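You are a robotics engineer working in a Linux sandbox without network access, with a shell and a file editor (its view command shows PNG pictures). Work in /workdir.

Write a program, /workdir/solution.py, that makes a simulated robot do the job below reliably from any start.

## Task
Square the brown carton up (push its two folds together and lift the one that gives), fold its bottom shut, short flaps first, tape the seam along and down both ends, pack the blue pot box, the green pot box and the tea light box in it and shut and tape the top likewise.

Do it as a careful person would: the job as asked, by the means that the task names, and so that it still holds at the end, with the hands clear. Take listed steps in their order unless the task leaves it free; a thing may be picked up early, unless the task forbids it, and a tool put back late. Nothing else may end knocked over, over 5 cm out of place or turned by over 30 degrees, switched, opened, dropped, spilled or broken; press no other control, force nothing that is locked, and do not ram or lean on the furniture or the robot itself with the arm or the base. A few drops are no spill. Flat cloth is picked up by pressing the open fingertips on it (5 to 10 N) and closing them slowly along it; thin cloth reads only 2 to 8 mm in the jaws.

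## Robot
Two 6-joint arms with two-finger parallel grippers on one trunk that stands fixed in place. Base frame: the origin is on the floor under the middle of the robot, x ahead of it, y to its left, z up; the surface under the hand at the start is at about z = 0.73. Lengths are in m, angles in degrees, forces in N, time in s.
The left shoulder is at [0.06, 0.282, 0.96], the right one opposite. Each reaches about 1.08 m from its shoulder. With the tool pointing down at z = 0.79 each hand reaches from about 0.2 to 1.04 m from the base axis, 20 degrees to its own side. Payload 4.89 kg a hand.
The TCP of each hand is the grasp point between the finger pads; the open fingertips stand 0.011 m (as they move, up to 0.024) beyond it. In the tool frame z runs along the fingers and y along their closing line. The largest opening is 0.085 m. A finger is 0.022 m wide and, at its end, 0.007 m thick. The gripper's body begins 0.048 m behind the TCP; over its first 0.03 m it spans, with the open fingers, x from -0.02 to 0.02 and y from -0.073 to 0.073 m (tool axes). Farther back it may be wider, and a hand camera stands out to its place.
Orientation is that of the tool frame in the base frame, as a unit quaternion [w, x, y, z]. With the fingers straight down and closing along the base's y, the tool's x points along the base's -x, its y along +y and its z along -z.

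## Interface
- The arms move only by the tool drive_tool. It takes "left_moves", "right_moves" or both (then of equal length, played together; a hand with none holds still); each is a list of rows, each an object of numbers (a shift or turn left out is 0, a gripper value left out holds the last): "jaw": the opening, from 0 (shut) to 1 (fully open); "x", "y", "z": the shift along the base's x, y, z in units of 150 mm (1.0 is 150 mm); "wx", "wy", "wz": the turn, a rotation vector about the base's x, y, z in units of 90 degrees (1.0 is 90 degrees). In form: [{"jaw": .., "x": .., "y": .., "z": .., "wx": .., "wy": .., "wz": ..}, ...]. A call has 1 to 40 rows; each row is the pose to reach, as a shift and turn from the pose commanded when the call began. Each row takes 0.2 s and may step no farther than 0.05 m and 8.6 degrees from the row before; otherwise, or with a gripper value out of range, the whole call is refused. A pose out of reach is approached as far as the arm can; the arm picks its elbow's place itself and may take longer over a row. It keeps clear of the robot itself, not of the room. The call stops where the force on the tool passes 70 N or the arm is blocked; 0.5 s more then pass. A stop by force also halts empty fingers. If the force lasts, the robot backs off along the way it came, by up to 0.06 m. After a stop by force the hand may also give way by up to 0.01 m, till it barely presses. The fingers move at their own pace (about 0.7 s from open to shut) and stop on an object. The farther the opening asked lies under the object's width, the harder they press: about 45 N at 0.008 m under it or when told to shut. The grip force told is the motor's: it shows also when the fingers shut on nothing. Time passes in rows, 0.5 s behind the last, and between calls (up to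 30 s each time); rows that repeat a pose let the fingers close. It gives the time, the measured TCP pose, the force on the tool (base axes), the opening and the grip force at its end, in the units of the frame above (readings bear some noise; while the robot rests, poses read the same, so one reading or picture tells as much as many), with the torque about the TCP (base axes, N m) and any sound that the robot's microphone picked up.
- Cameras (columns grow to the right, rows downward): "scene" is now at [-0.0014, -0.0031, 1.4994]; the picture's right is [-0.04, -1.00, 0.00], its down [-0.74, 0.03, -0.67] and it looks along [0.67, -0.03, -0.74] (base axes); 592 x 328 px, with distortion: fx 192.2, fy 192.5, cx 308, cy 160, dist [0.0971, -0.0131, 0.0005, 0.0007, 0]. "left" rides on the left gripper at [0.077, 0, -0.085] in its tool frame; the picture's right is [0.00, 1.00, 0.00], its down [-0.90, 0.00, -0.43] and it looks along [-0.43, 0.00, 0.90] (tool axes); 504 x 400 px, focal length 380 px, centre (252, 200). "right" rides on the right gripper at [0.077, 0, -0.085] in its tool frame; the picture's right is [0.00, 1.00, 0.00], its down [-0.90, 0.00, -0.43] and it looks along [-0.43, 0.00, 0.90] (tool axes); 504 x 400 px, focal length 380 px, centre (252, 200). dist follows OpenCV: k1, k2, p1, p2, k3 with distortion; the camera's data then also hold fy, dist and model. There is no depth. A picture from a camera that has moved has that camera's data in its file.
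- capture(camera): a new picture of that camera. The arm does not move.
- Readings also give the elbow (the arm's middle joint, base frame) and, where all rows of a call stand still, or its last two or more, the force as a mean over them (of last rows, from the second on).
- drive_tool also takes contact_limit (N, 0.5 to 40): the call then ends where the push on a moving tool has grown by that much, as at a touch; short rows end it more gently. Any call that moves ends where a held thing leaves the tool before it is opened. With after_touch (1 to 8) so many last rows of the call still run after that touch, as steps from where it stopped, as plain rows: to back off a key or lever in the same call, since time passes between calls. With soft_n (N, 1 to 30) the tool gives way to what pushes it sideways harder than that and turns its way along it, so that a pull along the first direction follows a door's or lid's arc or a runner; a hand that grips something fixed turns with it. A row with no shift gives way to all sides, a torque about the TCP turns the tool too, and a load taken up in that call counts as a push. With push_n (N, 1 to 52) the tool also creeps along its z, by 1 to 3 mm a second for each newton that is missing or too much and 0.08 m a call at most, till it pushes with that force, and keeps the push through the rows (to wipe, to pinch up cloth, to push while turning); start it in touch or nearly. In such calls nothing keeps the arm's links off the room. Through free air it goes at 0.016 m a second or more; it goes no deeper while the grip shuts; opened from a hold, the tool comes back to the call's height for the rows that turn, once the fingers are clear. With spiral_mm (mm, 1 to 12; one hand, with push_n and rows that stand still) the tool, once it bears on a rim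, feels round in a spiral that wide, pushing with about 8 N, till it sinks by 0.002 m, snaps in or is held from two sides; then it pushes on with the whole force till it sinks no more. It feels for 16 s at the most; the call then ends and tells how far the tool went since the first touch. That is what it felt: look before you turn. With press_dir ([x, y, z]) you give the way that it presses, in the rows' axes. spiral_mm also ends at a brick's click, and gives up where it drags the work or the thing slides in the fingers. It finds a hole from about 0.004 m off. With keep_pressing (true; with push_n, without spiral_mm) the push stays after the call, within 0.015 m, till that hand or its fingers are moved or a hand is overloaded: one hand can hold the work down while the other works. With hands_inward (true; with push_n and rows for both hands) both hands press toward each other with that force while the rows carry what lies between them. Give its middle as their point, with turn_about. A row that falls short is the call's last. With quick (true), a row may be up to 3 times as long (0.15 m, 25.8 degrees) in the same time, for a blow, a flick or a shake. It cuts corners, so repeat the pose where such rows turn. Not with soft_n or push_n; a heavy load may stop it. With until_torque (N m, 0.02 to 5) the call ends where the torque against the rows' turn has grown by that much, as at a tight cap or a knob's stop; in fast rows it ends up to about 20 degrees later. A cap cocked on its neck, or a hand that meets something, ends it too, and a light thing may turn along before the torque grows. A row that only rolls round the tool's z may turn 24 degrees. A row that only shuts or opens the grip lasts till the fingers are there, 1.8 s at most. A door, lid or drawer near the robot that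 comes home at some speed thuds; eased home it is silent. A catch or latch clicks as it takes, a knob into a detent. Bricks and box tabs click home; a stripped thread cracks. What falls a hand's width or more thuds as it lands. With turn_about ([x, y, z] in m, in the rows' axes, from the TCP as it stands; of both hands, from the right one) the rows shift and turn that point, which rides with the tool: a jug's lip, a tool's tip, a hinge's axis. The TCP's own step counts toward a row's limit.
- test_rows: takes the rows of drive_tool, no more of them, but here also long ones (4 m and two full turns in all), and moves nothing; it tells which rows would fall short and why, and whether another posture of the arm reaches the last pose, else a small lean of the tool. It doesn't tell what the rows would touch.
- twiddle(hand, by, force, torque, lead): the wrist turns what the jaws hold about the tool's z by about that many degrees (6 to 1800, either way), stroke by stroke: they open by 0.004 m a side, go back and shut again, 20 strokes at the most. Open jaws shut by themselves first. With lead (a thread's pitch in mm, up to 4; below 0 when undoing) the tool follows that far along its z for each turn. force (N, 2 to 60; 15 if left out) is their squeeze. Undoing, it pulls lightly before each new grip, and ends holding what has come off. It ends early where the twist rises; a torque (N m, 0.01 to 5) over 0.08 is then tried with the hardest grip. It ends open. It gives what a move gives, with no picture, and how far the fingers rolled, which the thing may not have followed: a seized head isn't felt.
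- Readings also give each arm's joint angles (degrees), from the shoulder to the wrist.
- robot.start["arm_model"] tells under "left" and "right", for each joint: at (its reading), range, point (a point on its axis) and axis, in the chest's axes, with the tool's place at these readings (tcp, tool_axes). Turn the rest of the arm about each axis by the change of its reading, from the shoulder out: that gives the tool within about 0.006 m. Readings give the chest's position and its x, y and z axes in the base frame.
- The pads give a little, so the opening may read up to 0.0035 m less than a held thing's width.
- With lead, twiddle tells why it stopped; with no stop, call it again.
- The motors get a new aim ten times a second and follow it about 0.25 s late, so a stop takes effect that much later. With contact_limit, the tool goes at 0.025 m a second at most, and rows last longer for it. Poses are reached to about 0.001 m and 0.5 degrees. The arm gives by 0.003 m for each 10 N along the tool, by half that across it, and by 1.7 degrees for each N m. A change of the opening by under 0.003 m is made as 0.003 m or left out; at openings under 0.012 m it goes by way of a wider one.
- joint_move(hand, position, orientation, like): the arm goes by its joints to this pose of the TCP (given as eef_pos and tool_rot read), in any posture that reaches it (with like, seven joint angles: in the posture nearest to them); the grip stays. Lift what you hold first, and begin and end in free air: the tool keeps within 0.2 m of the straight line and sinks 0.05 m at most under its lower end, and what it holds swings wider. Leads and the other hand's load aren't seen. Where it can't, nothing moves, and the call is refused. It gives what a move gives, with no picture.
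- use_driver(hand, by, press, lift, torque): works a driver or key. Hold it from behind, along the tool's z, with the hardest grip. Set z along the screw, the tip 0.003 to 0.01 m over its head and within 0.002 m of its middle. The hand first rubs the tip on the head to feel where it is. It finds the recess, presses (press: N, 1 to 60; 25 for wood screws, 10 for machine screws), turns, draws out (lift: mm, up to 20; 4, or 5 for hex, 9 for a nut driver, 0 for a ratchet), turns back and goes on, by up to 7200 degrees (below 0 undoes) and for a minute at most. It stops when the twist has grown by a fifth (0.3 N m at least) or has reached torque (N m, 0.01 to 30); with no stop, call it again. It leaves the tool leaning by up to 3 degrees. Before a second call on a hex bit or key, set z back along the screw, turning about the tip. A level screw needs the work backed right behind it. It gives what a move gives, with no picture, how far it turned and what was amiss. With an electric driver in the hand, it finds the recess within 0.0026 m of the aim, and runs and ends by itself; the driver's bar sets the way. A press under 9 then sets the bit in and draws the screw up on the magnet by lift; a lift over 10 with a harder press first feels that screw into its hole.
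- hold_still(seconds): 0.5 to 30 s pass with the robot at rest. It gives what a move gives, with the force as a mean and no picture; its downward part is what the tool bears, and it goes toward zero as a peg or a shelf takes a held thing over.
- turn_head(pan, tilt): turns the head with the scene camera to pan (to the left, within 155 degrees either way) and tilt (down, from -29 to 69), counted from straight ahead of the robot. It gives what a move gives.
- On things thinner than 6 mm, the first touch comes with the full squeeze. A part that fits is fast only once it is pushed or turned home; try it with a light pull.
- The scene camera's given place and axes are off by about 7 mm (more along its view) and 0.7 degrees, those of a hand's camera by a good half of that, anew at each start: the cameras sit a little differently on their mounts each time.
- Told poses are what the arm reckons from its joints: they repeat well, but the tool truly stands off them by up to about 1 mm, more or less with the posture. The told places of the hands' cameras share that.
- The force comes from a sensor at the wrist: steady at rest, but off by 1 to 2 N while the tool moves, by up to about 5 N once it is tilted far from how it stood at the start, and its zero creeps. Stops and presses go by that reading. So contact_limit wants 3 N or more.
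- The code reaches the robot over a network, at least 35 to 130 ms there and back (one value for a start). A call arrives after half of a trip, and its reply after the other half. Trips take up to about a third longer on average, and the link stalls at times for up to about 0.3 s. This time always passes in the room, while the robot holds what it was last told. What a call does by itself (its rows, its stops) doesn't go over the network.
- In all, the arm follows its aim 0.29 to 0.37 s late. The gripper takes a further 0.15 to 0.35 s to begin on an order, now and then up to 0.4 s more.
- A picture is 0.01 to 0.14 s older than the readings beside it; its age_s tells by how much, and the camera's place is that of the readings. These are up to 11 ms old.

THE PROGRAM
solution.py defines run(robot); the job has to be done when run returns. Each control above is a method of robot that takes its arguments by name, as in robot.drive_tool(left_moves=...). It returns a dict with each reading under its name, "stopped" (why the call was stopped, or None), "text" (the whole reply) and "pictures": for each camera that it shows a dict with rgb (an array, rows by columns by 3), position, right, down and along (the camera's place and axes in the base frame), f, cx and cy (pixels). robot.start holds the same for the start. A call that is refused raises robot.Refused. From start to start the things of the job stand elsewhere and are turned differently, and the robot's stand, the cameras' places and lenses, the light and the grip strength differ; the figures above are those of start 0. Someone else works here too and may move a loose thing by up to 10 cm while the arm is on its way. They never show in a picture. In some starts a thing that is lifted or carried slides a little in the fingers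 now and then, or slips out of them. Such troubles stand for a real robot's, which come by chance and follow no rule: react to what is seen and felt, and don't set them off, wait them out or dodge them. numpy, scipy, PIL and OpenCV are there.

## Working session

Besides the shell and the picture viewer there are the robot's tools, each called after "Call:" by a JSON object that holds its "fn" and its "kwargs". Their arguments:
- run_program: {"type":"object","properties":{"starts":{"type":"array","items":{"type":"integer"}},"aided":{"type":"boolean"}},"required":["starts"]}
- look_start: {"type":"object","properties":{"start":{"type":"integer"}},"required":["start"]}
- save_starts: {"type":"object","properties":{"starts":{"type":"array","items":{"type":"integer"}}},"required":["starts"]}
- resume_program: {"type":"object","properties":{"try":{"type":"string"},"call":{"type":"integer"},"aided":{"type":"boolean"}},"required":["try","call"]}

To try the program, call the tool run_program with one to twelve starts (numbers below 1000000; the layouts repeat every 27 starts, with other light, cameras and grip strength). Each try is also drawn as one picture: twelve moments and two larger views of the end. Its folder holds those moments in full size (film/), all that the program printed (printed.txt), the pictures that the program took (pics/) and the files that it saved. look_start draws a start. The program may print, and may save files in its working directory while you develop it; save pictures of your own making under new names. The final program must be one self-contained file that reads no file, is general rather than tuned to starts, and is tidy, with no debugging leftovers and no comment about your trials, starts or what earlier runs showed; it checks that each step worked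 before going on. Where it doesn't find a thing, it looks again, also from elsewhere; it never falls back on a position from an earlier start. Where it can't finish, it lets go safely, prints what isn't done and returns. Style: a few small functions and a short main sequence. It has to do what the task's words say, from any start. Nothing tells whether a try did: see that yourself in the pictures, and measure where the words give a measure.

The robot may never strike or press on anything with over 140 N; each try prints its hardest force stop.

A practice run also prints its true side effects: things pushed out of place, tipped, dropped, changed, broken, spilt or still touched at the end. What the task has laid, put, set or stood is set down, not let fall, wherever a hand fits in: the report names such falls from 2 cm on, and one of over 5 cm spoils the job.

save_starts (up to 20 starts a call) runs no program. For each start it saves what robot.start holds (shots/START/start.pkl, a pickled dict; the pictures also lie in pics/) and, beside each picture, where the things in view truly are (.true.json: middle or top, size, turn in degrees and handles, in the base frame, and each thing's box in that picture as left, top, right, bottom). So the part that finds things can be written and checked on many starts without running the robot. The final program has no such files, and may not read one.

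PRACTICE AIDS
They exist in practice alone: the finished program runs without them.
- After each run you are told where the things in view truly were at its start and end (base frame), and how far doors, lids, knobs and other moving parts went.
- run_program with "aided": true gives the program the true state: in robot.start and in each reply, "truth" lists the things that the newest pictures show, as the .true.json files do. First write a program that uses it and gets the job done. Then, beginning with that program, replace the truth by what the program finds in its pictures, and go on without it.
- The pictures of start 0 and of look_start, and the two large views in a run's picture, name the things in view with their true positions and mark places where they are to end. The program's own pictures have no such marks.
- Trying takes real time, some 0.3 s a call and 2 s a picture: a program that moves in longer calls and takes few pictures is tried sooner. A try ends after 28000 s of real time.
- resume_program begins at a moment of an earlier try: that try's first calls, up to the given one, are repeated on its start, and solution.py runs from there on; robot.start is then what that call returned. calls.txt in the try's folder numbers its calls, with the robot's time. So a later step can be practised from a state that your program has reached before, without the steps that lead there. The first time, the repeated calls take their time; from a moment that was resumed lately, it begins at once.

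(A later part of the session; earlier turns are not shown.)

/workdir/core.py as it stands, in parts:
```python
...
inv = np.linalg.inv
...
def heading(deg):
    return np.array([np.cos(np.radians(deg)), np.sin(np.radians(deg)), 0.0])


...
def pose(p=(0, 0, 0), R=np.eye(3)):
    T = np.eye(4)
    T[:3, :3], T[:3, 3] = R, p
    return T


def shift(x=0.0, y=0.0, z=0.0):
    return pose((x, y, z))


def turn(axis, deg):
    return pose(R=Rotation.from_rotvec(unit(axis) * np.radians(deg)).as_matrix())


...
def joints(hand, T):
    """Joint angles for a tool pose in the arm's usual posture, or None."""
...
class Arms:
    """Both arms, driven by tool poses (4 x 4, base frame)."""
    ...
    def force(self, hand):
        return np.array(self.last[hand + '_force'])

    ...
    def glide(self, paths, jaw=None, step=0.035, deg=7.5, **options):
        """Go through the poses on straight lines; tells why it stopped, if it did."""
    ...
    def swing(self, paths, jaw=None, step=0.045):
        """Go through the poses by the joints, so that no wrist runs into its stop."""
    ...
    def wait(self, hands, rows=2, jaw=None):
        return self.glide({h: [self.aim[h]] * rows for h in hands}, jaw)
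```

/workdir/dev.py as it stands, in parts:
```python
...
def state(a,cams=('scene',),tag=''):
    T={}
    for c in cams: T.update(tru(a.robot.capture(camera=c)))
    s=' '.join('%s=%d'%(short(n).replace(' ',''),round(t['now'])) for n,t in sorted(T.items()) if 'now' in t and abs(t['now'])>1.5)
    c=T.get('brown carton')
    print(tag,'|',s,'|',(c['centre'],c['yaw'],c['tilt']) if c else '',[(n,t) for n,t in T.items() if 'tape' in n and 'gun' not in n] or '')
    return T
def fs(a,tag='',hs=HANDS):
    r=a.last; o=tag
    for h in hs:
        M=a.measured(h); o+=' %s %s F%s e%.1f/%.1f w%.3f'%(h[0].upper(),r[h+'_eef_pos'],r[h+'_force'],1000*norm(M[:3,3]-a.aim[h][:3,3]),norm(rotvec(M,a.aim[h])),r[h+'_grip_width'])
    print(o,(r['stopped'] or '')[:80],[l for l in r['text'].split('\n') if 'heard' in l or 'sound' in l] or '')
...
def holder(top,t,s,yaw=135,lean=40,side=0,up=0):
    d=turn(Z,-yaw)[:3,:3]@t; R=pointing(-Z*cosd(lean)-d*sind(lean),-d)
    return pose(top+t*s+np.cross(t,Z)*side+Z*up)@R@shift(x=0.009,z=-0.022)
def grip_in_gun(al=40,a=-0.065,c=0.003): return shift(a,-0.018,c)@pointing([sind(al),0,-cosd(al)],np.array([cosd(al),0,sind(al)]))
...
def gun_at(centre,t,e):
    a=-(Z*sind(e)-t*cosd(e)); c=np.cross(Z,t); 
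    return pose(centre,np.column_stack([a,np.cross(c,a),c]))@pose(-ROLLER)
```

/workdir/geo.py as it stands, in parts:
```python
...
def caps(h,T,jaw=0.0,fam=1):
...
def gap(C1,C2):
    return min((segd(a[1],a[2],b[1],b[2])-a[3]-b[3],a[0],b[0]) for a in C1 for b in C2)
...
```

View /workdir/tmp/m.png

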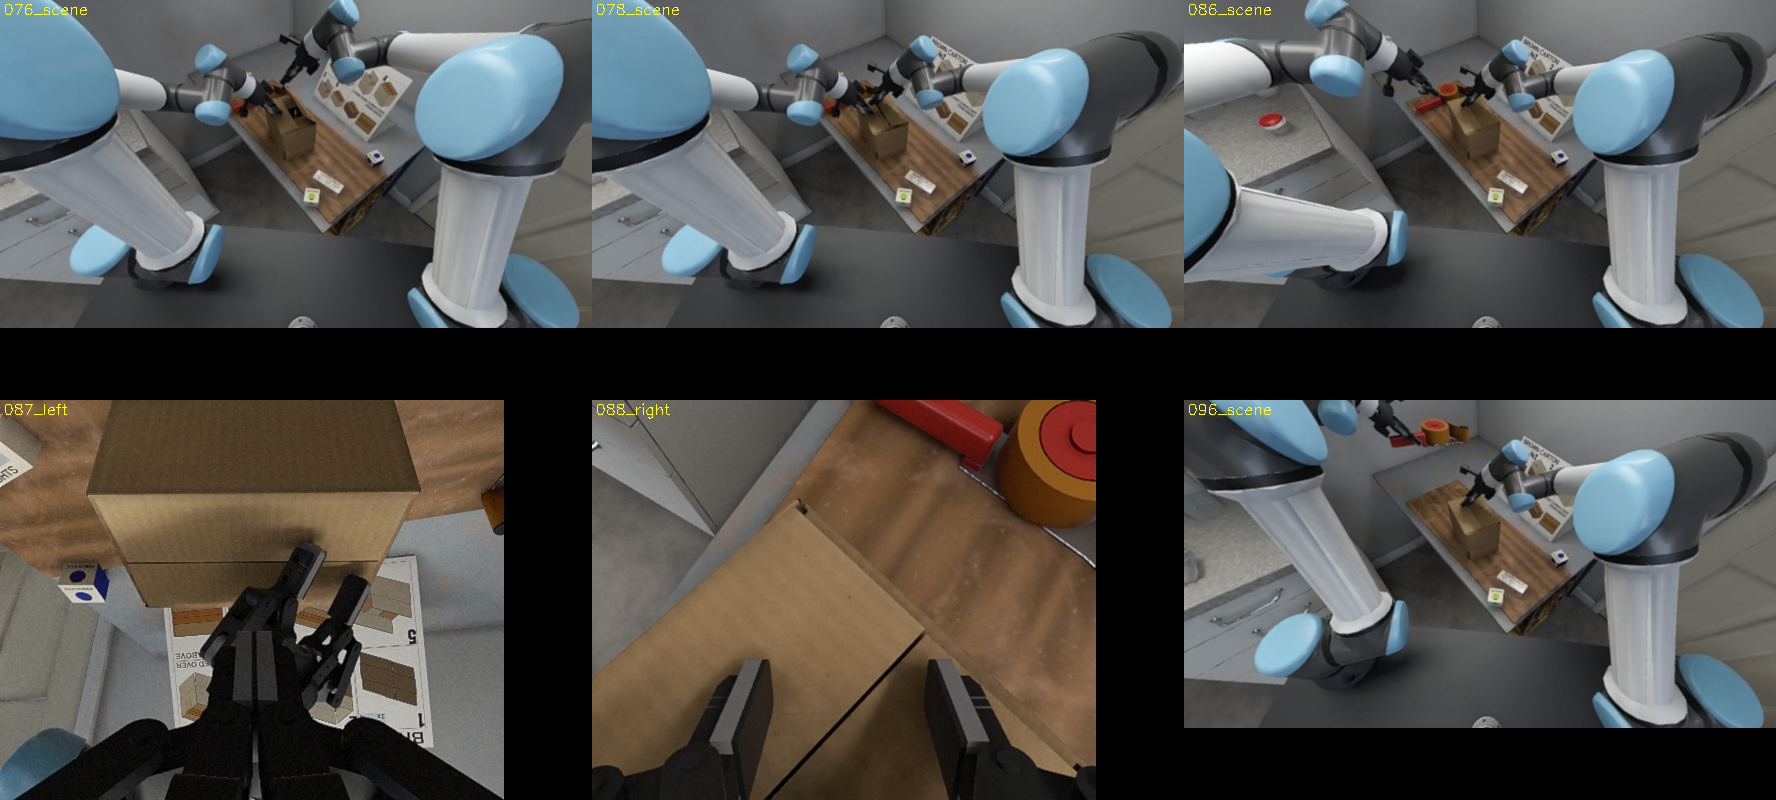

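```bash
cd /workdir; ls; cat core.py; cat dev.py
```

```text
__pycache__
core.py
dev.py
exp.py
geo.py
kin.py
lib0.py
pics
runs
shots
solution.py
start0
tmp
import re
import cv2
import numpy as np
from scipy.spatial.transform import Rotation

X, Y, Z = np.eye(3)
HANDS = ('left', 'right')
SIDE = {'left': 1, 'right': -1}
JOINT_RANGE = np.array([[-170, 170], [-95, 112], [2, 164], [-66, 273], [-170, 170], [-175, 175]])
inv = np.linalg.inv
norm = np.linalg.norm


class Trouble(Exception):
    """A step did not work."""


# ---------------------------------------------------------------- geometry

def unit(v):
    return np.asarray(v, float) / norm(v)


def heading(deg):
    return np.array([np.cos(np.radians(deg)), np.sin(np.radians(deg)), 0.0])


def azimuth(v):
    return np.degrees(np.arctan2(v[1], v[0]))


def wrap(deg, period=360):
    return (deg + period / 2) % period - period / 2


def sind(deg):
    return np.sin(np.radians(deg))


def cosd(deg):
    return np.cos(np.radians(deg))


def pose(p=(0, 0, 0), R=np.eye(3)):
    T = np.eye(4)
    T[:3, :3], T[:3, 3] = R, p
    return T


def shift(x=0.0, y=0.0, z=0.0):
    return pose((x, y, z))


def turn(axis, deg):
    return pose(R=Rotation.from_rotvec(unit(axis) * np.radians(deg)).as_matrix())


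def pointing(z, x):
    """Orientation with its z along z and its x as near to x as can be."""
    z = unit(z)
    x = unit(x - z * (z @ x))
    return pose(R=np.column_stack([x, np.cross(z, x), z]))


def apply(T, p):
    return np.asarray(p, float) @ T[:3, :3].T + T[:3, 3]


def rotvec(A, B):
    """The turn from A to B about base axes, in degrees."""
    return np.degrees(Rotation.from_matrix(B[:3, :3] @ A[:3, :3].T).as_rotvec())


def between(A, B, t):
    R = Rotation.from_rotvec(np.radians(rotvec(A, B)) * t).as_matrix() @ A[:3, :3]
    return pose(A[:3, 3] * (1 - t) + B[:3, 3] * t, R)


# ---------------------------------------------------------------- arm model

def arm_points(hand, q):
    """Tool pose and the arm's joints (base, elbow, wrist 1, 2, 3) at joint angles q."""
    s = SIDE[hand]
    out = heading(-s * q[0])
    side = s * np.cross(Z, out)
    base = np.array([0.06, 0.42 * s, 0.96])
    elbow = base + 0.425 * (sind(q[1]) * out + cosd(q[1]) * Z)
    wrist1 = elbow + 0.392 * (sind(q[1] + q[2]) * out + cosd(q[1] + q[2]) * Z)
    pitch = q[1] + q[2] - q[3]
    axis = cosd(pitch) * out - sind(pitch) * Z
    wrist2 = wrist1 - 0.1333 * side
    wrist3 = wrist2 + 0.1 * axis
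    z = sind(q[4]) * s * np.cross(side, axis) - cosd(q[4]) * side
    T = pose(wrist3 + 0.242 * z) @ pointing(z, -axis) @ turn(Z, -s * q[5])
    return T, (base, elbow, wrist1, wrist2, wrist3, side)


def joints(hand, T):
    """Joint angles for a tool pose in the arm's usual posture, or None."""
    s = SIDE[hand]
    z = T[:3, 2]
    d = T[:3, 3] - 0.242 * z - np.array([0.06, 0.42 * s, 0.96])
    if norm(d[:2]) < 0.2:
        return None
    pan = azimuth(d) + s * np.degrees(np.arcsin(0.1333 / norm(d[:2])))
    out = heading(pan)
    left = np.cross(Z, out)
    axis = unit(np.cross(z, left))
    far, high = (d - 0.1 * axis) @ out, (d - 0.1 * axis)[2]
    c = (far ** 2 + high ** 2 - 0.425 ** 2 - 0.392 ** 2) / (2 * 0.425 * 0.392)
    if abs(c) > 1:
        return None
    elbow = np.degrees(np.arccos(c))
    lift = np.degrees(np.arctan2(far, high) - np.arctan2(0.392 * sind(elbow), 0.425 + 0.392 * c))
    pitch = np.degrees(np.arctan2(-axis[2], axis @ out))
    swing = np.degrees(np.arctan2(z @ np.cross(left, axis), -s * z @ left))
    roll = -s * np.degrees(np.arctan2(T[:3, 0] @ np.cross(axis, z), -T[:3, 0] @ axis))
    q = np.array([-s * pan, lift, elbow, wrap(lift + elbow - pitch - 103) + 103, swing, roll])
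    return q if (q > JOINT_RANGE[:, 0]).all() and (q < JOINT_RANGE[:, 1]).all() else None


# ---------------------------------------------------------------- moving

class Arms:
    """Both arms, driven by tool poses (4 x 4, base frame)."""

    def __init__(self, robot):
        self.robot, self.last = robot, robot.start
        self.aim = {h: self.measured(h) for h in HANDS}

    def measured(self, hand):
        w, x, y, z = self.last[hand + '_tool_rot']
        return pose(self.last[hand + '_eef_pos'], Rotation.from_quat([x, y, z, w]).as_matrix())

    def force(self, hand):
        return np.array(self.last[hand + '_force'])

    def width(self, hand):
        return self.last[hand + '_grip_width']

    def _row(self, hand, T, jaw):
        step = np.r_[(T[:3, 3] - self.aim[hand][:3, 3]) / 0.15, rotvec(self.aim[hand], T) / 90]
        row = dict(zip(('x', 'y', 'z', 'wx', 'wy', 'wz'), map(float, step)))
        return row if jaw is None else dict(row, jaw=float(jaw))

    def _spaced(self, paths, step, deg):
        """The paths, from the present aim on, cut into rows that are short enough."""
        rows = {h: [] for h in paths}
        at = {h: self.aim[h] for h in paths}
        for k in range(max(map(len, paths.values()))):
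            to = {h: path[min(k, len(path) - 1)] for h, path in paths.items()}
            n = max(max(norm(to[h][:3, 3] - at[h][:3, 3]) / step, norm(rotvec(at[h], to[h])) / deg) for h in paths)
            n = max(1, int(np.ceil(n - 1e-6)))
            for h in paths:
                rows[h] += [between(at[h], to[h], (i + 1) / n) for i in range(n)]
            at = to
        return rows

    def glide(self, paths, jaw=None, step=0.035, deg=7.5, **options):
        """Go through the poses on straight lines; tells why it stopped, if it did."""
        rows = self._spaced(paths, step, deg)
        jaws = jaw if isinstance(jaw, dict) else dict.fromkeys(paths, jaw)
        while any(rows.values()):
            moves = {h + '_moves': [self._row(h, T, jaws.get(h)) for T in r[:40]] for h, r in rows.items()}
            self.last = self.robot.drive_tool(**moves, **options)
            stop = self.last['stopped']
            if not stop:
                self.aim.update({h: r[:40][-1] for h, r in rows.items()})
                rows = {h: r[40:] for h, r in rows.items()}
                continue
            self.aim.update({h: self.measured(h) for h in rows})
            at_row = re.search(r'row (\d+)', stop)
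            if 'left the tool' not in stop or not at_row:
                return stop
            rows = self._spaced({h: r[int(at_row.group(1)) - 1:] for h, r in rows.items()}, 0.045, 8)
        return None

    def swing(self, paths, jaw=None, step=0.045):
        """Go through the poses by the joints, so that no wrist runs into its stop."""
        legs = max(map(len, paths.values()))
        qs = {h: [joints(h, T) for T in [self.aim[h]] + path + path[-1:] * (legs - len(path))] for h, path in paths.items()}
        if any(q is None for path in qs.values() for q in path):
            raise Trouble('a pose is out of reach')
        rows = {h: [] for h in paths}
        for k in range(legs):
            ts = np.linspace(0, 1, 41)
            fine = {h: [arm_points(h, q[k] + (q[k + 1] - q[k]) * t)[0] for t in ts] for h, q in qs.items()}
            cost = np.max([[max(norm(A[:3, 3] - B[:3, 3]) / step, norm(rotvec(A, B)) / 8) for A, B in zip(f, f[1:])]
                           for f in fine.values()], axis=0)
            total = np.r_[0, np.cumsum(cost + 1e-6)]
            for t in np.interp(np.linspace(0, total[-1], int(total[-1] * 1.03) + 2)[1:], total, ts):
                for h, q in qs.items():
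                    rows[h].append(arm_points(h, q[k] + (q[k + 1] - q[k]) * t)[0])
        return self.glide(rows, jaw, 0.049, 8.5)

    def wait(self, hands, rows=2, jaw=None):
        return self.glide({h: [self.aim[h]] * rows for h in hands}, jaw)
from core import *
np.set_printoptions(precision=4,suppress=True,linewidth=200)
def tru(r): return {t['name']:t for t in r['truth']}
def short(n): return n.replace('brown carton','').replace(' flap','').replace('bottom','B').replace('top','T').replace('wall','W').strip() or 'carton'
def state(a,cams=('scene',),tag=''):
    T={}
    for c in cams: T.update(tru(a.robot.capture(camera=c)))
    s=' '.join('%s=%d'%(short(n).replace(' ',''),round(t['now'])) for n,t in sorted(T.items()) if 'now' in t and abs(t['now'])>1.5)
    c=T.get('brown carton')
    print(tag,'|',s,'|',(c['centre'],c['yaw'],c['tilt']) if c else '',[(n,t) for n,t in T.items() if 'tape' in n and 'gun' not in n] or '')
    return T
def fs(a,tag='',hs=HANDS):
    r=a.last; o=tag
    for h in hs:
        M=a.measured(h); o+=' %s %s F%s e%.1f/%.1f w%.3f'%(h[0].upper(),r[h+'_eef_pos'],r[h+'_force'],1000*norm(M[:3,3]-a.aim[h][:3,3]),norm(rotvec(M,a.aim[h])),r[h+'_grip_width'])
    print(o,(r['stopped'] or '')[:80],[l for l in r['text'].split('\n') if 'heard' in l or 'sound' in l] or '')
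def standing(T):
    n='brown carton'; f,k=np.array(T[n]['centre']),np.array(T[n+' back wall']['centre']); c=(f+k)/2
    return c,heading(T[n]['yaw'])
def flap_hand(hinge,o,phi,r,lean,gap=0):
    R=pointing(-Z*cosd(lean)-o*sind(lean),o); n=o*cosd(phi)+Z*sind(phi)
    tip=hinge+r*(Z*cosd(phi)-o*sind(phi))+n*(0.0035+gap+0.011*abs(R[:3,0]@n))
    return pose(tip)@R@shift(z=-0.024)
def holder(top,t,s,yaw=135,lean=40,side=0,up=0):
    d=turn(Z,-yaw)[:3,:3]@t; R=pointing(-Z*cosd(lean)-d*sind(lean),-d)
    return pose(top+t*s+np.cross(t,Z)*side+Z*up)@R@shift(x=0.009,z=-0.022)
def grip_in_gun(al=40,a=-0.065,c=0.003): return shift(a,-0.018,c)@pointing([sind(al),0,-cosd(al)],np.array([cosd(al),0,sind(al)]))
ROLLER=np.array([0.139,-0.049,0.0])
def gun_at(centre,t,e):
    a=-(Z*sind(e)-t*cosd(e)); c=np.cross(Z,t); 
    return pose(centre,np.column_stack([a,np.cross(c,a),c]))@pose(-ROLLER)
```

```bash
cd /workdir; cat solution.py; cat exp.py
```

```text
import sys; sys.path.insert(0,'/workdir')
from dev import *
def run(robot):
    a=Arms(robot); T=state(a)
    c,u=standing(T); v=np.cross(Z,u); t=-u
    hinge=c+Z*0.0517; top=hinge+Z*0.0035
    def K(phis,gap=0,up=0): return {h:[shift(z=up)@flap_hand(hinge+s*v*0.07,s*v,p,0.04,35,gap) for p in phis] for h,s in zip(HANDS,(-1,1))}
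    a.glide({h:[shift(z=0.03)@pose(s*u*0.05)@a.aim[h]] for h,s in zip(HANDS,(-1,1))})
    a.swing(K([0],0.025,0.08),jaw=0); a.glide(K([0],0.025)); a.glide(K(range(0,101,10))); fs(a,'long'); state(a)
    a.glide({'right':K(range(90,20,-10))['right']+K([30],0,0.06)['right']})
    a.swing({'right':[holder(top,t,0.06,side=0.025,up=0.09)]},jaw=0.6); fs(a,'over'); state(a)
    a.glide({'right':[holder(top,t,0.06,side=0.025,up=0.05),holder(top,t,0.06,side=0.008,up=0.025),holder(top,t,0.06,up=0.004)]},step=0.008); fs(a,'hold'); state(a)
    for k in range(8):
        a.glide({'right':[holder(top,t,0.06,up=-0.003*k)]*2}); fs(a,'press')
        if a.force('right')[2]>15: break
    a.glide({'left':K([100],0,0.02)['left']+K([0],0.03,0.08)['left']}); fs(a,'left off'); state(a); robot.capture(camera='left'); robot.capture(camera='right')
    P=pose([0.843,0.333,0.771])@turn(Z,-49.5)@grip_in_gun()
    a.swing({'left':[shift(z=0.2)@P@shift(z=-0.08),P@shift(z=-0.08)]},jaw=0.6); fs(a,'pre')
    a.glide({'left':[P]},step=0.015); a.wait(['left'],5,0); fs(a,'shut')
    a.glide({'left':[shift(z=0.12)@P]},step=0.015); a.glide({'left':[shift(z=0.3)@P]});  fs(a,'up'); state(a)
    G=grip_in_gun(46,-0.065,0.002)
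    a.swing({'left':[gun_at(top+t*-0.1+Z*0.08+np.cross(Z,t)*0.2,t,70)@G]}); 
    a.glide({'left':[gun_at(top+t*-0.15+Z*0.08,t,70)@G,gun_at(top+t*-0.15-Z*0.055,t,70)@G]}); a.wait(['left']); fs(a,'ready'); T=state(a,('scene','left')); print(T.get('red tape gun'),gun_at(top+t*-0.15-Z*0.055,t,70)[:3,3],top,t)
import sys; sys.path.insert(0,'/workdir')
from lib0 import *
np.set_printoptions(precision=4,suppress=True)
ZB=0.742
X,Y=np.array([1.,0,0]),np.array([0,1.,0])
HS=('left','right')
def both(b,keys,jaw=None,step=0.03,turn=7,**kw):
    a=[b.cmd[h] for h in HS]; rows=[[],[]]
    for k in keys:
        k=[pr(q) if isinstance(q,np.ndarray) else q for q in k]
        n=max(len(b.line(a[i],k[i],None,step,turn)) for i in (0,1))
        for i in (0,1): rows[i]+=b.line(a[i],k[i],jaw,n=n)
        a=k
    return play2(b,dict(zip(HS,rows)),**kw)
def fold_hands(F,th,d=0,lean=0,tilt=45,deep=0):
    """F: carton frame (x bisector, y tube axis, z up), origin middle of the diagonal"""
    t=np.radians(th/2); out=[]
    for s in (-1,1):
        K=np.array([s*(0.17*np.cos(t)+0.0035*np.sin(t)-d),0,-s*0.03*np.sin(t)-deep])
        R0=rot(X,tilt)@frame(-Z,s*X)
        c=R0.T@np.array([-s*0.011,0.012,-0.017])
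        R=rot(Y,s*lean)@R0
        out.append(F@T4(K-R@c,R))
    return out
def lying(c,u,th,be,up=0):
    """carton frame when the lower corner stays on the board and the short wall is raised by be"""
    v=np.cross(Z,u); R=np.column_stack([u,v,Z])@rot(Y,th/2-be); t=np.radians(th/2)
    H=c+u*0.03; H[2]=ZB+0.0055+up
    return T4(H-R@np.array([0.03*np.cos(t),0,-0.17*np.sin(t)]),R)
def open_up(b,c,u):
    v=np.cross(Z,u)
    F=lying(c,u,0,0)
    def hands(F,th,d,lean,deep=0,up=0):
        hs=fold_hands(F,th,d,lean,deep=deep)
        for T in hs: T[2,3]+=up
        return hs
    both(b,[hands(F,0,-0.008,0,up=0.07)],jaw=0)
    both(b,[hands(F,0,-0.008,0,up=0.001)],step=0.015); fs(b,'down')
    for d in np.arange(0,0.02,0.003):
        both(b,[hands(F,0,d,0,up=0.001)]*2,step=0.004); fs(b,'in %.3f'%d)
        if np.array(b.last['right_force'])@u>20: break
    def row(t):
        be=np.interp(t,[0,15,50,180],[0,0,25,90])
        hs=hands(lying(c,u,t,be,np.interp(t,[20,50],[0,0.002])),t,np.interp(t,[0,8,30,60],[d,d,0.003,0.0]),np.interp(t,[20,60],[0,12]),deep=np.interp(t,[110,128],[0,0.008]),up=0.001)
        return hs
    for a,e in ((0,15),(15,45),(45,90),(90,130)):
        both(b,[row(t) for t in np.arange(a,e+1,2.5)[1:]]); fs(b,'th %d'%e); state(b)
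    F=lying(c,u,135,67.5,0.003)
    for d in np.arange(0,0.012,0.002):
        both(b,[hands(F,135,d,12,0.008)]*2); fs(b,'clamp %.3f'%d)
        if np.array(b.last['right_force'])@u>10: break
    state(b); b.cap('left'); b.cap('right')
    return F,d
def stand_up(b,F,d,goal,w):
    u=F[:3,0].copy(); R0=F[:3,:3].copy(); p0=F[:3,3].copy()
    dy=(np.degrees(np.arctan2(w[1],w[0])-np.arctan2(u[1],u[0]))+35+180)%360-180
    keys=[]
    for t in np.linspace(0,1,16):
        p=p0*(1-t)+goal*t; p[2]=ZB+0.215
        R=rot(Z,dy*t)@rot(u,-90*t)@R0
        keys.append(fold_hands(T4(p,R),135,d,12,deep=0.008))
    both(b,keys); fs(b,'turned'); state(b)
    p[2]=ZB+0.1215+0.004
    both(b,[fold_hands(T4(p,R),135,d,12,deep=0.008)],step=0.015); fs(b,'down'); state(b)
    p[2]-=0.003
    both(b,[fold_hands(T4(p,R),t,0,12,deep=0.008) for t in np.arange(135,45,-5)]); fs(b,'open'); state(b)
    both(b,[fold_hands(T4(p,R),45,-0.02,12,deep=0.008)]); state(b)
def standing(T):
    n='brown carton'; f,k=np.array(T[n]['centre']),np.array(T[n+' back wall']['centre']); c=(f+k)/2
    return c,ang(T[n]['yaw'])
def flap_hand(hinge,o,phi,r,lean,gap=0):
    p,l=np.radians(phi),np.radians(lean)
    R=frame(-Z*np.cos(l)-o*np.sin(l),o); n=o*np.cos(p)+Z*np.sin(p)
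    tip=hinge+r*(Z*np.cos(p)-o*np.sin(p))+n*(0.0035+gap+0.011*abs(R[:,0]@n))
    return T4(tip-R[:,2]*0.024,R)
def fold_pair(b,c,o,half,zh,top,lean,r=0.045,log=()):
    """o: outward direction of the right hand's flap"""
    c=np.array([c[0],c[1],zh])
    def K(phi,gap=0,up=0): return [T4([0,0,up],np.eye(3))@flap_hand(c+s*o*half,s*o,phi,r,lean,gap) for s in (-1,1)]
    both(b,[K(0,0.025,0.07),K(0,0.025),K(0,0.005)],jaw=0); fs(b,'at')
    a=0
    for e in tuple(log)+(top,):
        both(b,[K(p) for p in np.linspace(a,e,int(abs(e-a)/7)+2)[1:]]); fs(b,'phi %d'%e); state(b); a=e
    return K
def holder(top,t,s,yaw=135,lean=40,side=0,up=0,jaw=0.6):
    d=rot(Z,-yaw)@t; l=np.radians(lean); z=-Z*np.cos(l)-d*np.sin(l); R=frame(z,-d)
    low=R@np.array([0,0,0.022])+R[:,0]*-0.011*np.sign(R[2,0])
    return T4(top+t*s+np.cross(t,Z)*side+Z*up-low,R)
def tr(x=0,y=0,z=0): return T4([x,y,z],np.eye(3))
```

```bash
cd /workdir; cat geo.py; cat tmp/pm.py; cat tmp/rect.py; cat tmp/log.sh; tail -5 runs/019_start4/calls.txt; cat runs/019_start4/printed.txt | tail -20
```

```text
import numpy as np, json
from lib0 import *
SIDE={'left':1,'right':-1}
RNG=np.array([[-170,170],[-95,112],[2,164],[-66,273],[-170,170],[-175,175]])
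def ik(h,T,fam=1):
    """joint angles and the points base, shoulder, elbow(2), wrist1, wrist2, wrist centre; None if out of reach"""
    s=SIDE[h]; B=np.array([0.06,0.42*s,0.96]); z=T[:3,2]; W=T[:3,3]-0.242*z; d=W-B; rho=np.hypot(d[0],d[1])
    if rho<0.14: return None
    az=np.arctan2(d[1],d[0])+s*np.arcsin(0.1333/rho); r=np.array([np.cos(az),np.sin(az),0]); n=np.cross(Z,r)
    a5=np.cross(z,n); a5=fam*a5/max(np.linalg.norm(a5),1e-9)
    P4=W-0.1*a5; x,y=(P4-B)@r,P4[2]-B[2]; L=np.hypot(x,y)
    c3=(L*L-0.425**2-0.392**2)/(2*0.425*0.392)
    if abs(c3)>1: return None
    q3=np.arccos(c3); q2=np.arctan2(x,y)-np.arctan2(0.392*np.sin(q3),0.425+0.392*c3)
    eps=np.arctan2(-a5[2],a5@r); q4=(np.degrees(q2+q3-eps)-103.5+180)%360-180+103.5
    dn=np.cross(n,a5)
    q5=np.degrees(np.arctan2(z@dn,s*(z@n)*-1))
    x0=-a5; y0=np.cross(z,x0)
    q6=np.degrees(np.arctan2(T[:3,0]@y0,T[:3,0]@x0))*-s
    E=B+0.425*(np.sin(q2)*r+np.cos(q2)*Z); W1=P4+s*0.1265*n
    return np.array([-s*np.degrees(az),np.degrees(q2),np.degrees(q3),q4,q5,q6]),dict(B=B,E=E,W1=W1,P4=P4,W=W,n=n*s,a5=a5,z=z)
def caps(h,T,jaw=0.0,fam=1):
    k=ik(h,T,fam)
    if k is None: return None,None
    q,P=k; n=P['n']; p=T[:3,3]; x,y,z=T[:3,:3].T; w=0.03+0.025*jaw
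    C=[('upper',P['B']-0.138*n,P['E']-0.138*n,0.06),('elbow',P['E']-0.16*n,P['E'],0.06),('fore',P['E']-0.007*n,P['W1'],0.042),
       ('w1',P['W1']+0.02*n,P['P4'],0.042),('w2',P['P4']-0.025*P['a5'],P['W'],0.042),('w3',P['W']-0.025*z,p-0.11*z,0.042),
       ('knuckle',p-0.066*z-w*y,p-0.066*z+w*y,0.02),('cam',p-0.09*z+0.07*x-0.005*y,p-0.09*z+0.07*x+0.005*y,0.027)]
    for s in (-1,1): C.append(('finger',p-0.04*z+s*y*(0.0425*jaw+0.008),p+0.005*z+s*y*(0.0425*jaw+0.004),0.011))
    return q,C
def segd(a,b,c,d):
    u,v,w=b-a,d-c,a-c; A,Bq,C,D,E=u@u,u@v,v@v,u@w,v@w; den=A*C-Bq*Bq
    s=np.clip((Bq*E-C*D)/den,0,1) if den>1e-12 else 0
    t=np.clip((Bq*s+E)/max(C,1e-12),0,1); s=np.clip((Bq*t-D)/max(A,1e-12),0,1)
    return np.linalg.norm(w+s*u-t*v)
def gap(C1,C2):
    return min((segd(a[1],a[2],b[1],b[2])-a[3]-b[3],a[0],b[0]) for a in C1 for b in C2)
def margin(q): return min((q-RNG[:,0]).min(),(RNG[:,1]-q).min())
def layout(s):
    T={}
    for c in ('scene','left','right'):
        for t in json.load(open(f'/workdir/shots/{s}/pics/000_{c}.true.json'))['things']: T[t['name']]=t
    b=T.get('packing board') or {4:dict(centre=[0.631,0.116,0.736],yaw=-135)}.get(s)
    return T,b
if __name__=='__main__':
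    from kin import Arm,load
    st=load(4); rs=np.random.RandomState(1)
    for h in SIDE:
        A=Arm(st,h)
        for i in range(4):
            q=np.array([rs.uniform(-60,60),rs.uniform(0,50),rs.uniform(40,120),rs.uniform(0,200),rs.uniform(20,160),rs.uniform(-150,150)])
            print(h,q.round(),ik(h,T4(*A.fk(q)))[0].round())
    for s in range(27):
        T,b=layout(s); print(s,[ (k,T[k]['centre'][:2],T[k]['yaw']) for k in T if 'leaf' in k], len(T))
import sys,cv2,numpy as np,glob
# usage: pm.py out cols scale files...
out=sys.argv[1]; cols=int(sys.argv[2]); sc=float(sys.argv[3]); fs=sys.argv[4:]
ims=[]
for f in fs:
    im=cv2.imread(f); im=cv2.resize(im,None,fx=sc,fy=sc,interpolation=cv2.INTER_CUBIC if sc>1 else cv2.INTER_AREA)
    cv2.putText(im,f.split('/')[-1][:-4],(3,14),0,0.5,(0,255,255),1); ims.append(im)
H=max(i.shape[0] for i in ims); W=max(i.shape[1] for i in ims)
rows=(len(ims)+cols-1)//cols
m=np.zeros((rows*H,cols*W,3),np.uint8)
for k,im in enumerate(ims): m[k//cols*H:k//cols*H+im.shape[0],k%cols*W:k%cols*W+im.shape[1]]=im
cv2.imwrite(out,m)
import sys; sys.path.insert(0,'/workdir')
from lib0 import *
def loadpic(f):
    j=json.load(open(f[:-4]+'.json')); j={k:(np.array(v) if isinstance(v,list) else v) for k,v in j.items()}
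    j['rgb']=cv2.imread(f)[...,::-1].copy(); return j
def proj(pic,P):
    d=np.asarray(P,float)-pic['position']; z=d@pic['along']; x=(d@pic['right'])/z; y=(d@pic['down'])/z
    if 'dist' in pic:
        k1,k2,p1,p2,k3=pic['dist']; r2=x*x+y*y; g=1+r2*(k1+r2*(k2+r2*k3))
        x,y=x*g+2*p1*x*y+p2*(r2+2*x*x),y*g+p1*(r2+2*y*y)+2*p2*x*y
    return np.stack([pic['cx']+pic['f']*x,pic['cy']+pic.get('fy',pic['f'])*y],-1)
def rectify(pic,o,ex,ey,xr,yr,res):
    xs=np.arange(xr[0],xr[1],res); ys=np.arange(yr[1],yr[0],-res)
    P=np.asarray(o)+xs[None,:,None]*ex+ys[:,None,None]*ey
    uv=proj(pic,P).astype(np.float32)-0.5
    return cv2.remap(pic['rgb'],uv[...,0],uv[...,1],cv2.INTER_CUBIC)
def grid(im,xr,yr,res,step=0.02):
    im=im.copy(); ov=im.copy()
    for x in np.arange(np.ceil(xr[0]/step)*step,xr[1],step):
        c=int(round((x-xr[0])/res)); cv2.line(ov,(c,0),(c,im.shape[0]),(0,255,255),1); cv2.putText(im,'%d'%round(x*1000),(c+2,12),0,0.4,(255,255,0),1); cv2.putText(ov,'%d'%round(x*1000),(c+2,12),0,0.4,(255,255,0),1)
    for y in np.arange(np.ceil(yr[0]/step)*step,yr[1],step):
        r=int(round((yr[1]-y)/res)); cv2.line(ov,(0,r),(im.shape[1],r),(0,255,255),1); cv2.putText(im,'%d'%round(y*1000),(2,r-2),0,0.4,(255,255,0),1); cv2.putText(ov,'%d'%round(y*1000),(2,r-2),0,0.4,(255,255,0),1)
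    return cv2.addWeighted(im,0.75,ov,0.25,0)
#!/bin/bash
d=$(ls -d /workdir/runs/* | tail -n 1); echo $d
sed -E 's/[a-z]+[BT]=-?0 //g' $d/printed.txt | cut -c1-${1:-220}
74 101.3 s drive_tool
75 103.6 s drive_tool
76 105.9 s drive_tool
77 107.8 s drive_tool
78 107.8 s capture
press L [0.5695, 0.1677, 0.9414] F[1.0, 0.4, 6.4] e2.9/0.2 w0.000 R [0.6405, 0.1556, 0.9385] F[-1.2, 0.4, 4.5] e3.7/0.4 w0.052  
press L [0.5695, 0.1676, 0.9414] F[0.8, 0.2, 6.1] e2.9/0.3 w0.000 R [0.6405, 0.1556, 0.938] F[-1.4, 0.5, 9.3] e6.2/0.2 w0.052  
press L [0.5695, 0.1676, 0.9414] F[1.6, 0.3, 5.9] e2.9/0.3 w0.000 R [0.6406, 0.1556, 0.9377] F[-2.3, 0.5, 15.2] e8.9/0.5 w0.052  
left off L [0.5263, 0.2397, 1.054] F[0.7, -0.7, 0.5] e0.5/0.2 w0.000 R [0.6406, 0.1556, 0.9377] F[-2.4, 0.5, 15.3] e8.9/0.5 w0.052  
 | backB=91 backW=90 frontB=91 leftB=100 leftW=90 rightB=98 rightW=90 | ([0.556, 0.19, 0.863], -148.0, 90) 
pre L [0.7541, 0.4094, 0.8354] F[0.7, -1.1, 0.2] e0.6/0.4 w0.051 R [0.6406, 0.1556, 0.9377] F[-2.5, 0.5, 15.6] e8.9/0.5 w0.052  
shut L [0.7881, 0.3706, 0.7744] F[2.6, -0.9, 3.4] e1.1/0.4 w0.022 R [0.6406, 0.1556, 0.9377] F[-2.1, 0.9, 15.1] e8.9/0.5 w0.052  
up L [0.7877, 0.3709, 1.0744] F[1.0, -0.6, -3.7] e0.7/0.3 w0.022 R [0.6407, 0.1556, 0.9377] F[-2.5, 0.0, 15.5] e8.9/0.5 w0.052  
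 | backB=91 backW=90 frontB=91 leftB=100 leftW=90 rightB=98 rightW=90 | ([0.556, 0.19, 0.863], -148.0, 90) 
Traceback (most recent call last):
  File "solution.py", line 22, in run
    a.swing({'left':[gun_at(top+t*-0.1+Z*0.08+np.cross(Z,t)*0.2,t,70)@G]});
    ~~~~~~~^^^^^^^^^^^^^^^^^^^^^^^^^^^^^^^^^^^^^^^^^^^^^^^^^^^^^^^^^^^^^^^
  File "/workdir/core.py", line 183, in swing
    raise Trouble('a pose is out of reach')
core.Trouble: a pose is out of reach
```

```bash
cd /workdir; cat > tmp/t1.py <<'E'
import sys; sys.path.insert(0,'/workdir')
from dev import *
import geo
top=np.array([0.593,0.129,0.918]); t=heading(32); G=grip_in_gun(46,-0.065,0.002)
Rh=holder(top,t,0.06); qR,CR=geo.caps('right',Rh,0.6)
P=shift(z=0.3)@pose([0.843,0.333,0.771])@turn(Z,-49.5)@grip_in_gun()
print(joints('left',P),qR)
l=np.cross(Z,t)
for nm,T in [('v%s'%str((s,u,k,e)),gun_at(top+t*s+Z*u+l*k,t,e)@G) for s,u,k,e in [(0.0,0.12,0.1,70),(-0.05,0.10,0.05,70),(-0.15,0.08,0,70),(-0.15,-0.055,0,70),(-0.115,-0.055,0,70),(-0.115,0.012,0,70),(0,0.012,0,70),(0,0.012,0,60),(0,0.012,0,90)]]:
    q,C=geo.caps('left',T,0.25)
    print(nm,T[:3,3],joints('left',T), geo.gap(C,CR) if C else None)
E
python3 tmp/t1.py
```

```text
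[-18.5091  20.6379  88.4698 126.5509  53.4146 117.7972] [ 26.5274  38.136   85.1907 151.4308  60.2778 137.127 ]
v(0.0, 0.12, 0.1, 70) [0.4551 0.1631 1.2191] [  2.7873 -28.7232 121.108  133.9012  64.5236 -53.5678] (np.float64(0.18200945042120545), 'finger', 'w2')
v(-0.05, 0.1, 0.05, 70) [0.4392 0.0942 1.1991] [ 17.4037 -22.7777 121.6544 144.3642  74.62   -42.2667] (np.float64(0.13749229623219772), 'finger', 'w2')
v(-0.15, 0.08, 0, 70) [ 0.3809 -0.0012  1.1791] [ 37.9182 -15.3896 120.2867 152.367   89.5733 -28.044 ] (np.float64(0.11523909554776476), 'finger', 'w2')
v(-0.15, -0.055, 0, 70) [ 0.3809 -0.0012  1.0441] [ 37.9182  -4.9055 134.4276 176.992   89.5733 -28.044 ] (np.float64(0.0729470125527921), 'finger', 'w2')
v(-0.115, -0.055, 0, 70) [0.4105 0.0173 1.0441] [ 32.3831  -4.854  134.346  176.8006  85.4981 -31.794 ] (np.float64(0.05769772825614616), 'finger', 'w2')
v(-0.115, 0.012, 0, 70) [0.4105 0.0173 1.1111] [ 32.3831 -11.3993 127.9862 163.8954  85.4981 -31.794 ] (np.float64(0.06478275833164265), 'finger', 'w2')
v(0, 0.012, 0, 70) [0.5081 0.0783 1.1111] [ 16.5453  -7.9077 124.8127 162.2232  74.0088 -42.8927] (np.float64(0.05445082060254514), 'finger', 'w3')
v(0, 0.012, 0, 60) [0.4827 0.0624 1.0912] [ 23.9344  -6.0048 129.9263 175.1973  84.7698 -43.9115] (np.float64(0.05217010713020676), 'finger', 'w2')
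v(0, 0.012, 0, 90) [0.5657 0.1143 1.134 ] [  4.0554  -4.2305 112.8526 138.2348  55.8338 -44.6564] (np.float64(0.047457732882962296), 'finger', 'w3')
```

```bash
cd /workdir; cat > solution.py <<'E'
import sys; sys.path.insert(0,'/workdir')
from dev import *
def run(robot):
    a=Arms(robot)
    top=np.array([0.593,0.129,0.9175]); t=heading(32); l=np.cross(Z,t); G=grip_in_gun(46,-0.065,0.002)
    def g(s,u,e=70,k=0): return gun_at(top+t*s+Z*u+l*k,t,e)@G
    a.swing({'left':[g(0,0.12,70,0.1)]}); a.glide({'left':[g(-0.15,0.08),g(-0.15,-0.055)]}); a.wait(['left']); fs(a,'ready')
    T=state(a,('scene','left')); print(T.get('red tape gun'),(g(-0.15,-0.055)@inv(G))[:3,3]); print(T.keys())
    F0=a.force('left')
    for s in np.arange(-0.125,-0.095,0.003):
        a.glide({'left':[g(s,-0.055)]*3},step=0.01); d=a.force('left')-F0; print('%.3f'%s,d@t,d@l,d[2],a.last['stopped'],a.force('right'))
        if d@t<-6: break
    state(a,('scene','left'))
    for u in (-0.04,-0.025,-0.01):
        a.glide({'left':[g(s,u)]*3},step=0.005); d=a.force('left')-F0; print('u %.3f'%u,d@t,d@l,d[2],a.last['stopped'],a.force('right'))
    T=state(a,('scene','left','right')); print(T.keys()); print(a.last['text'])
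E
```

```text
(no output)
```

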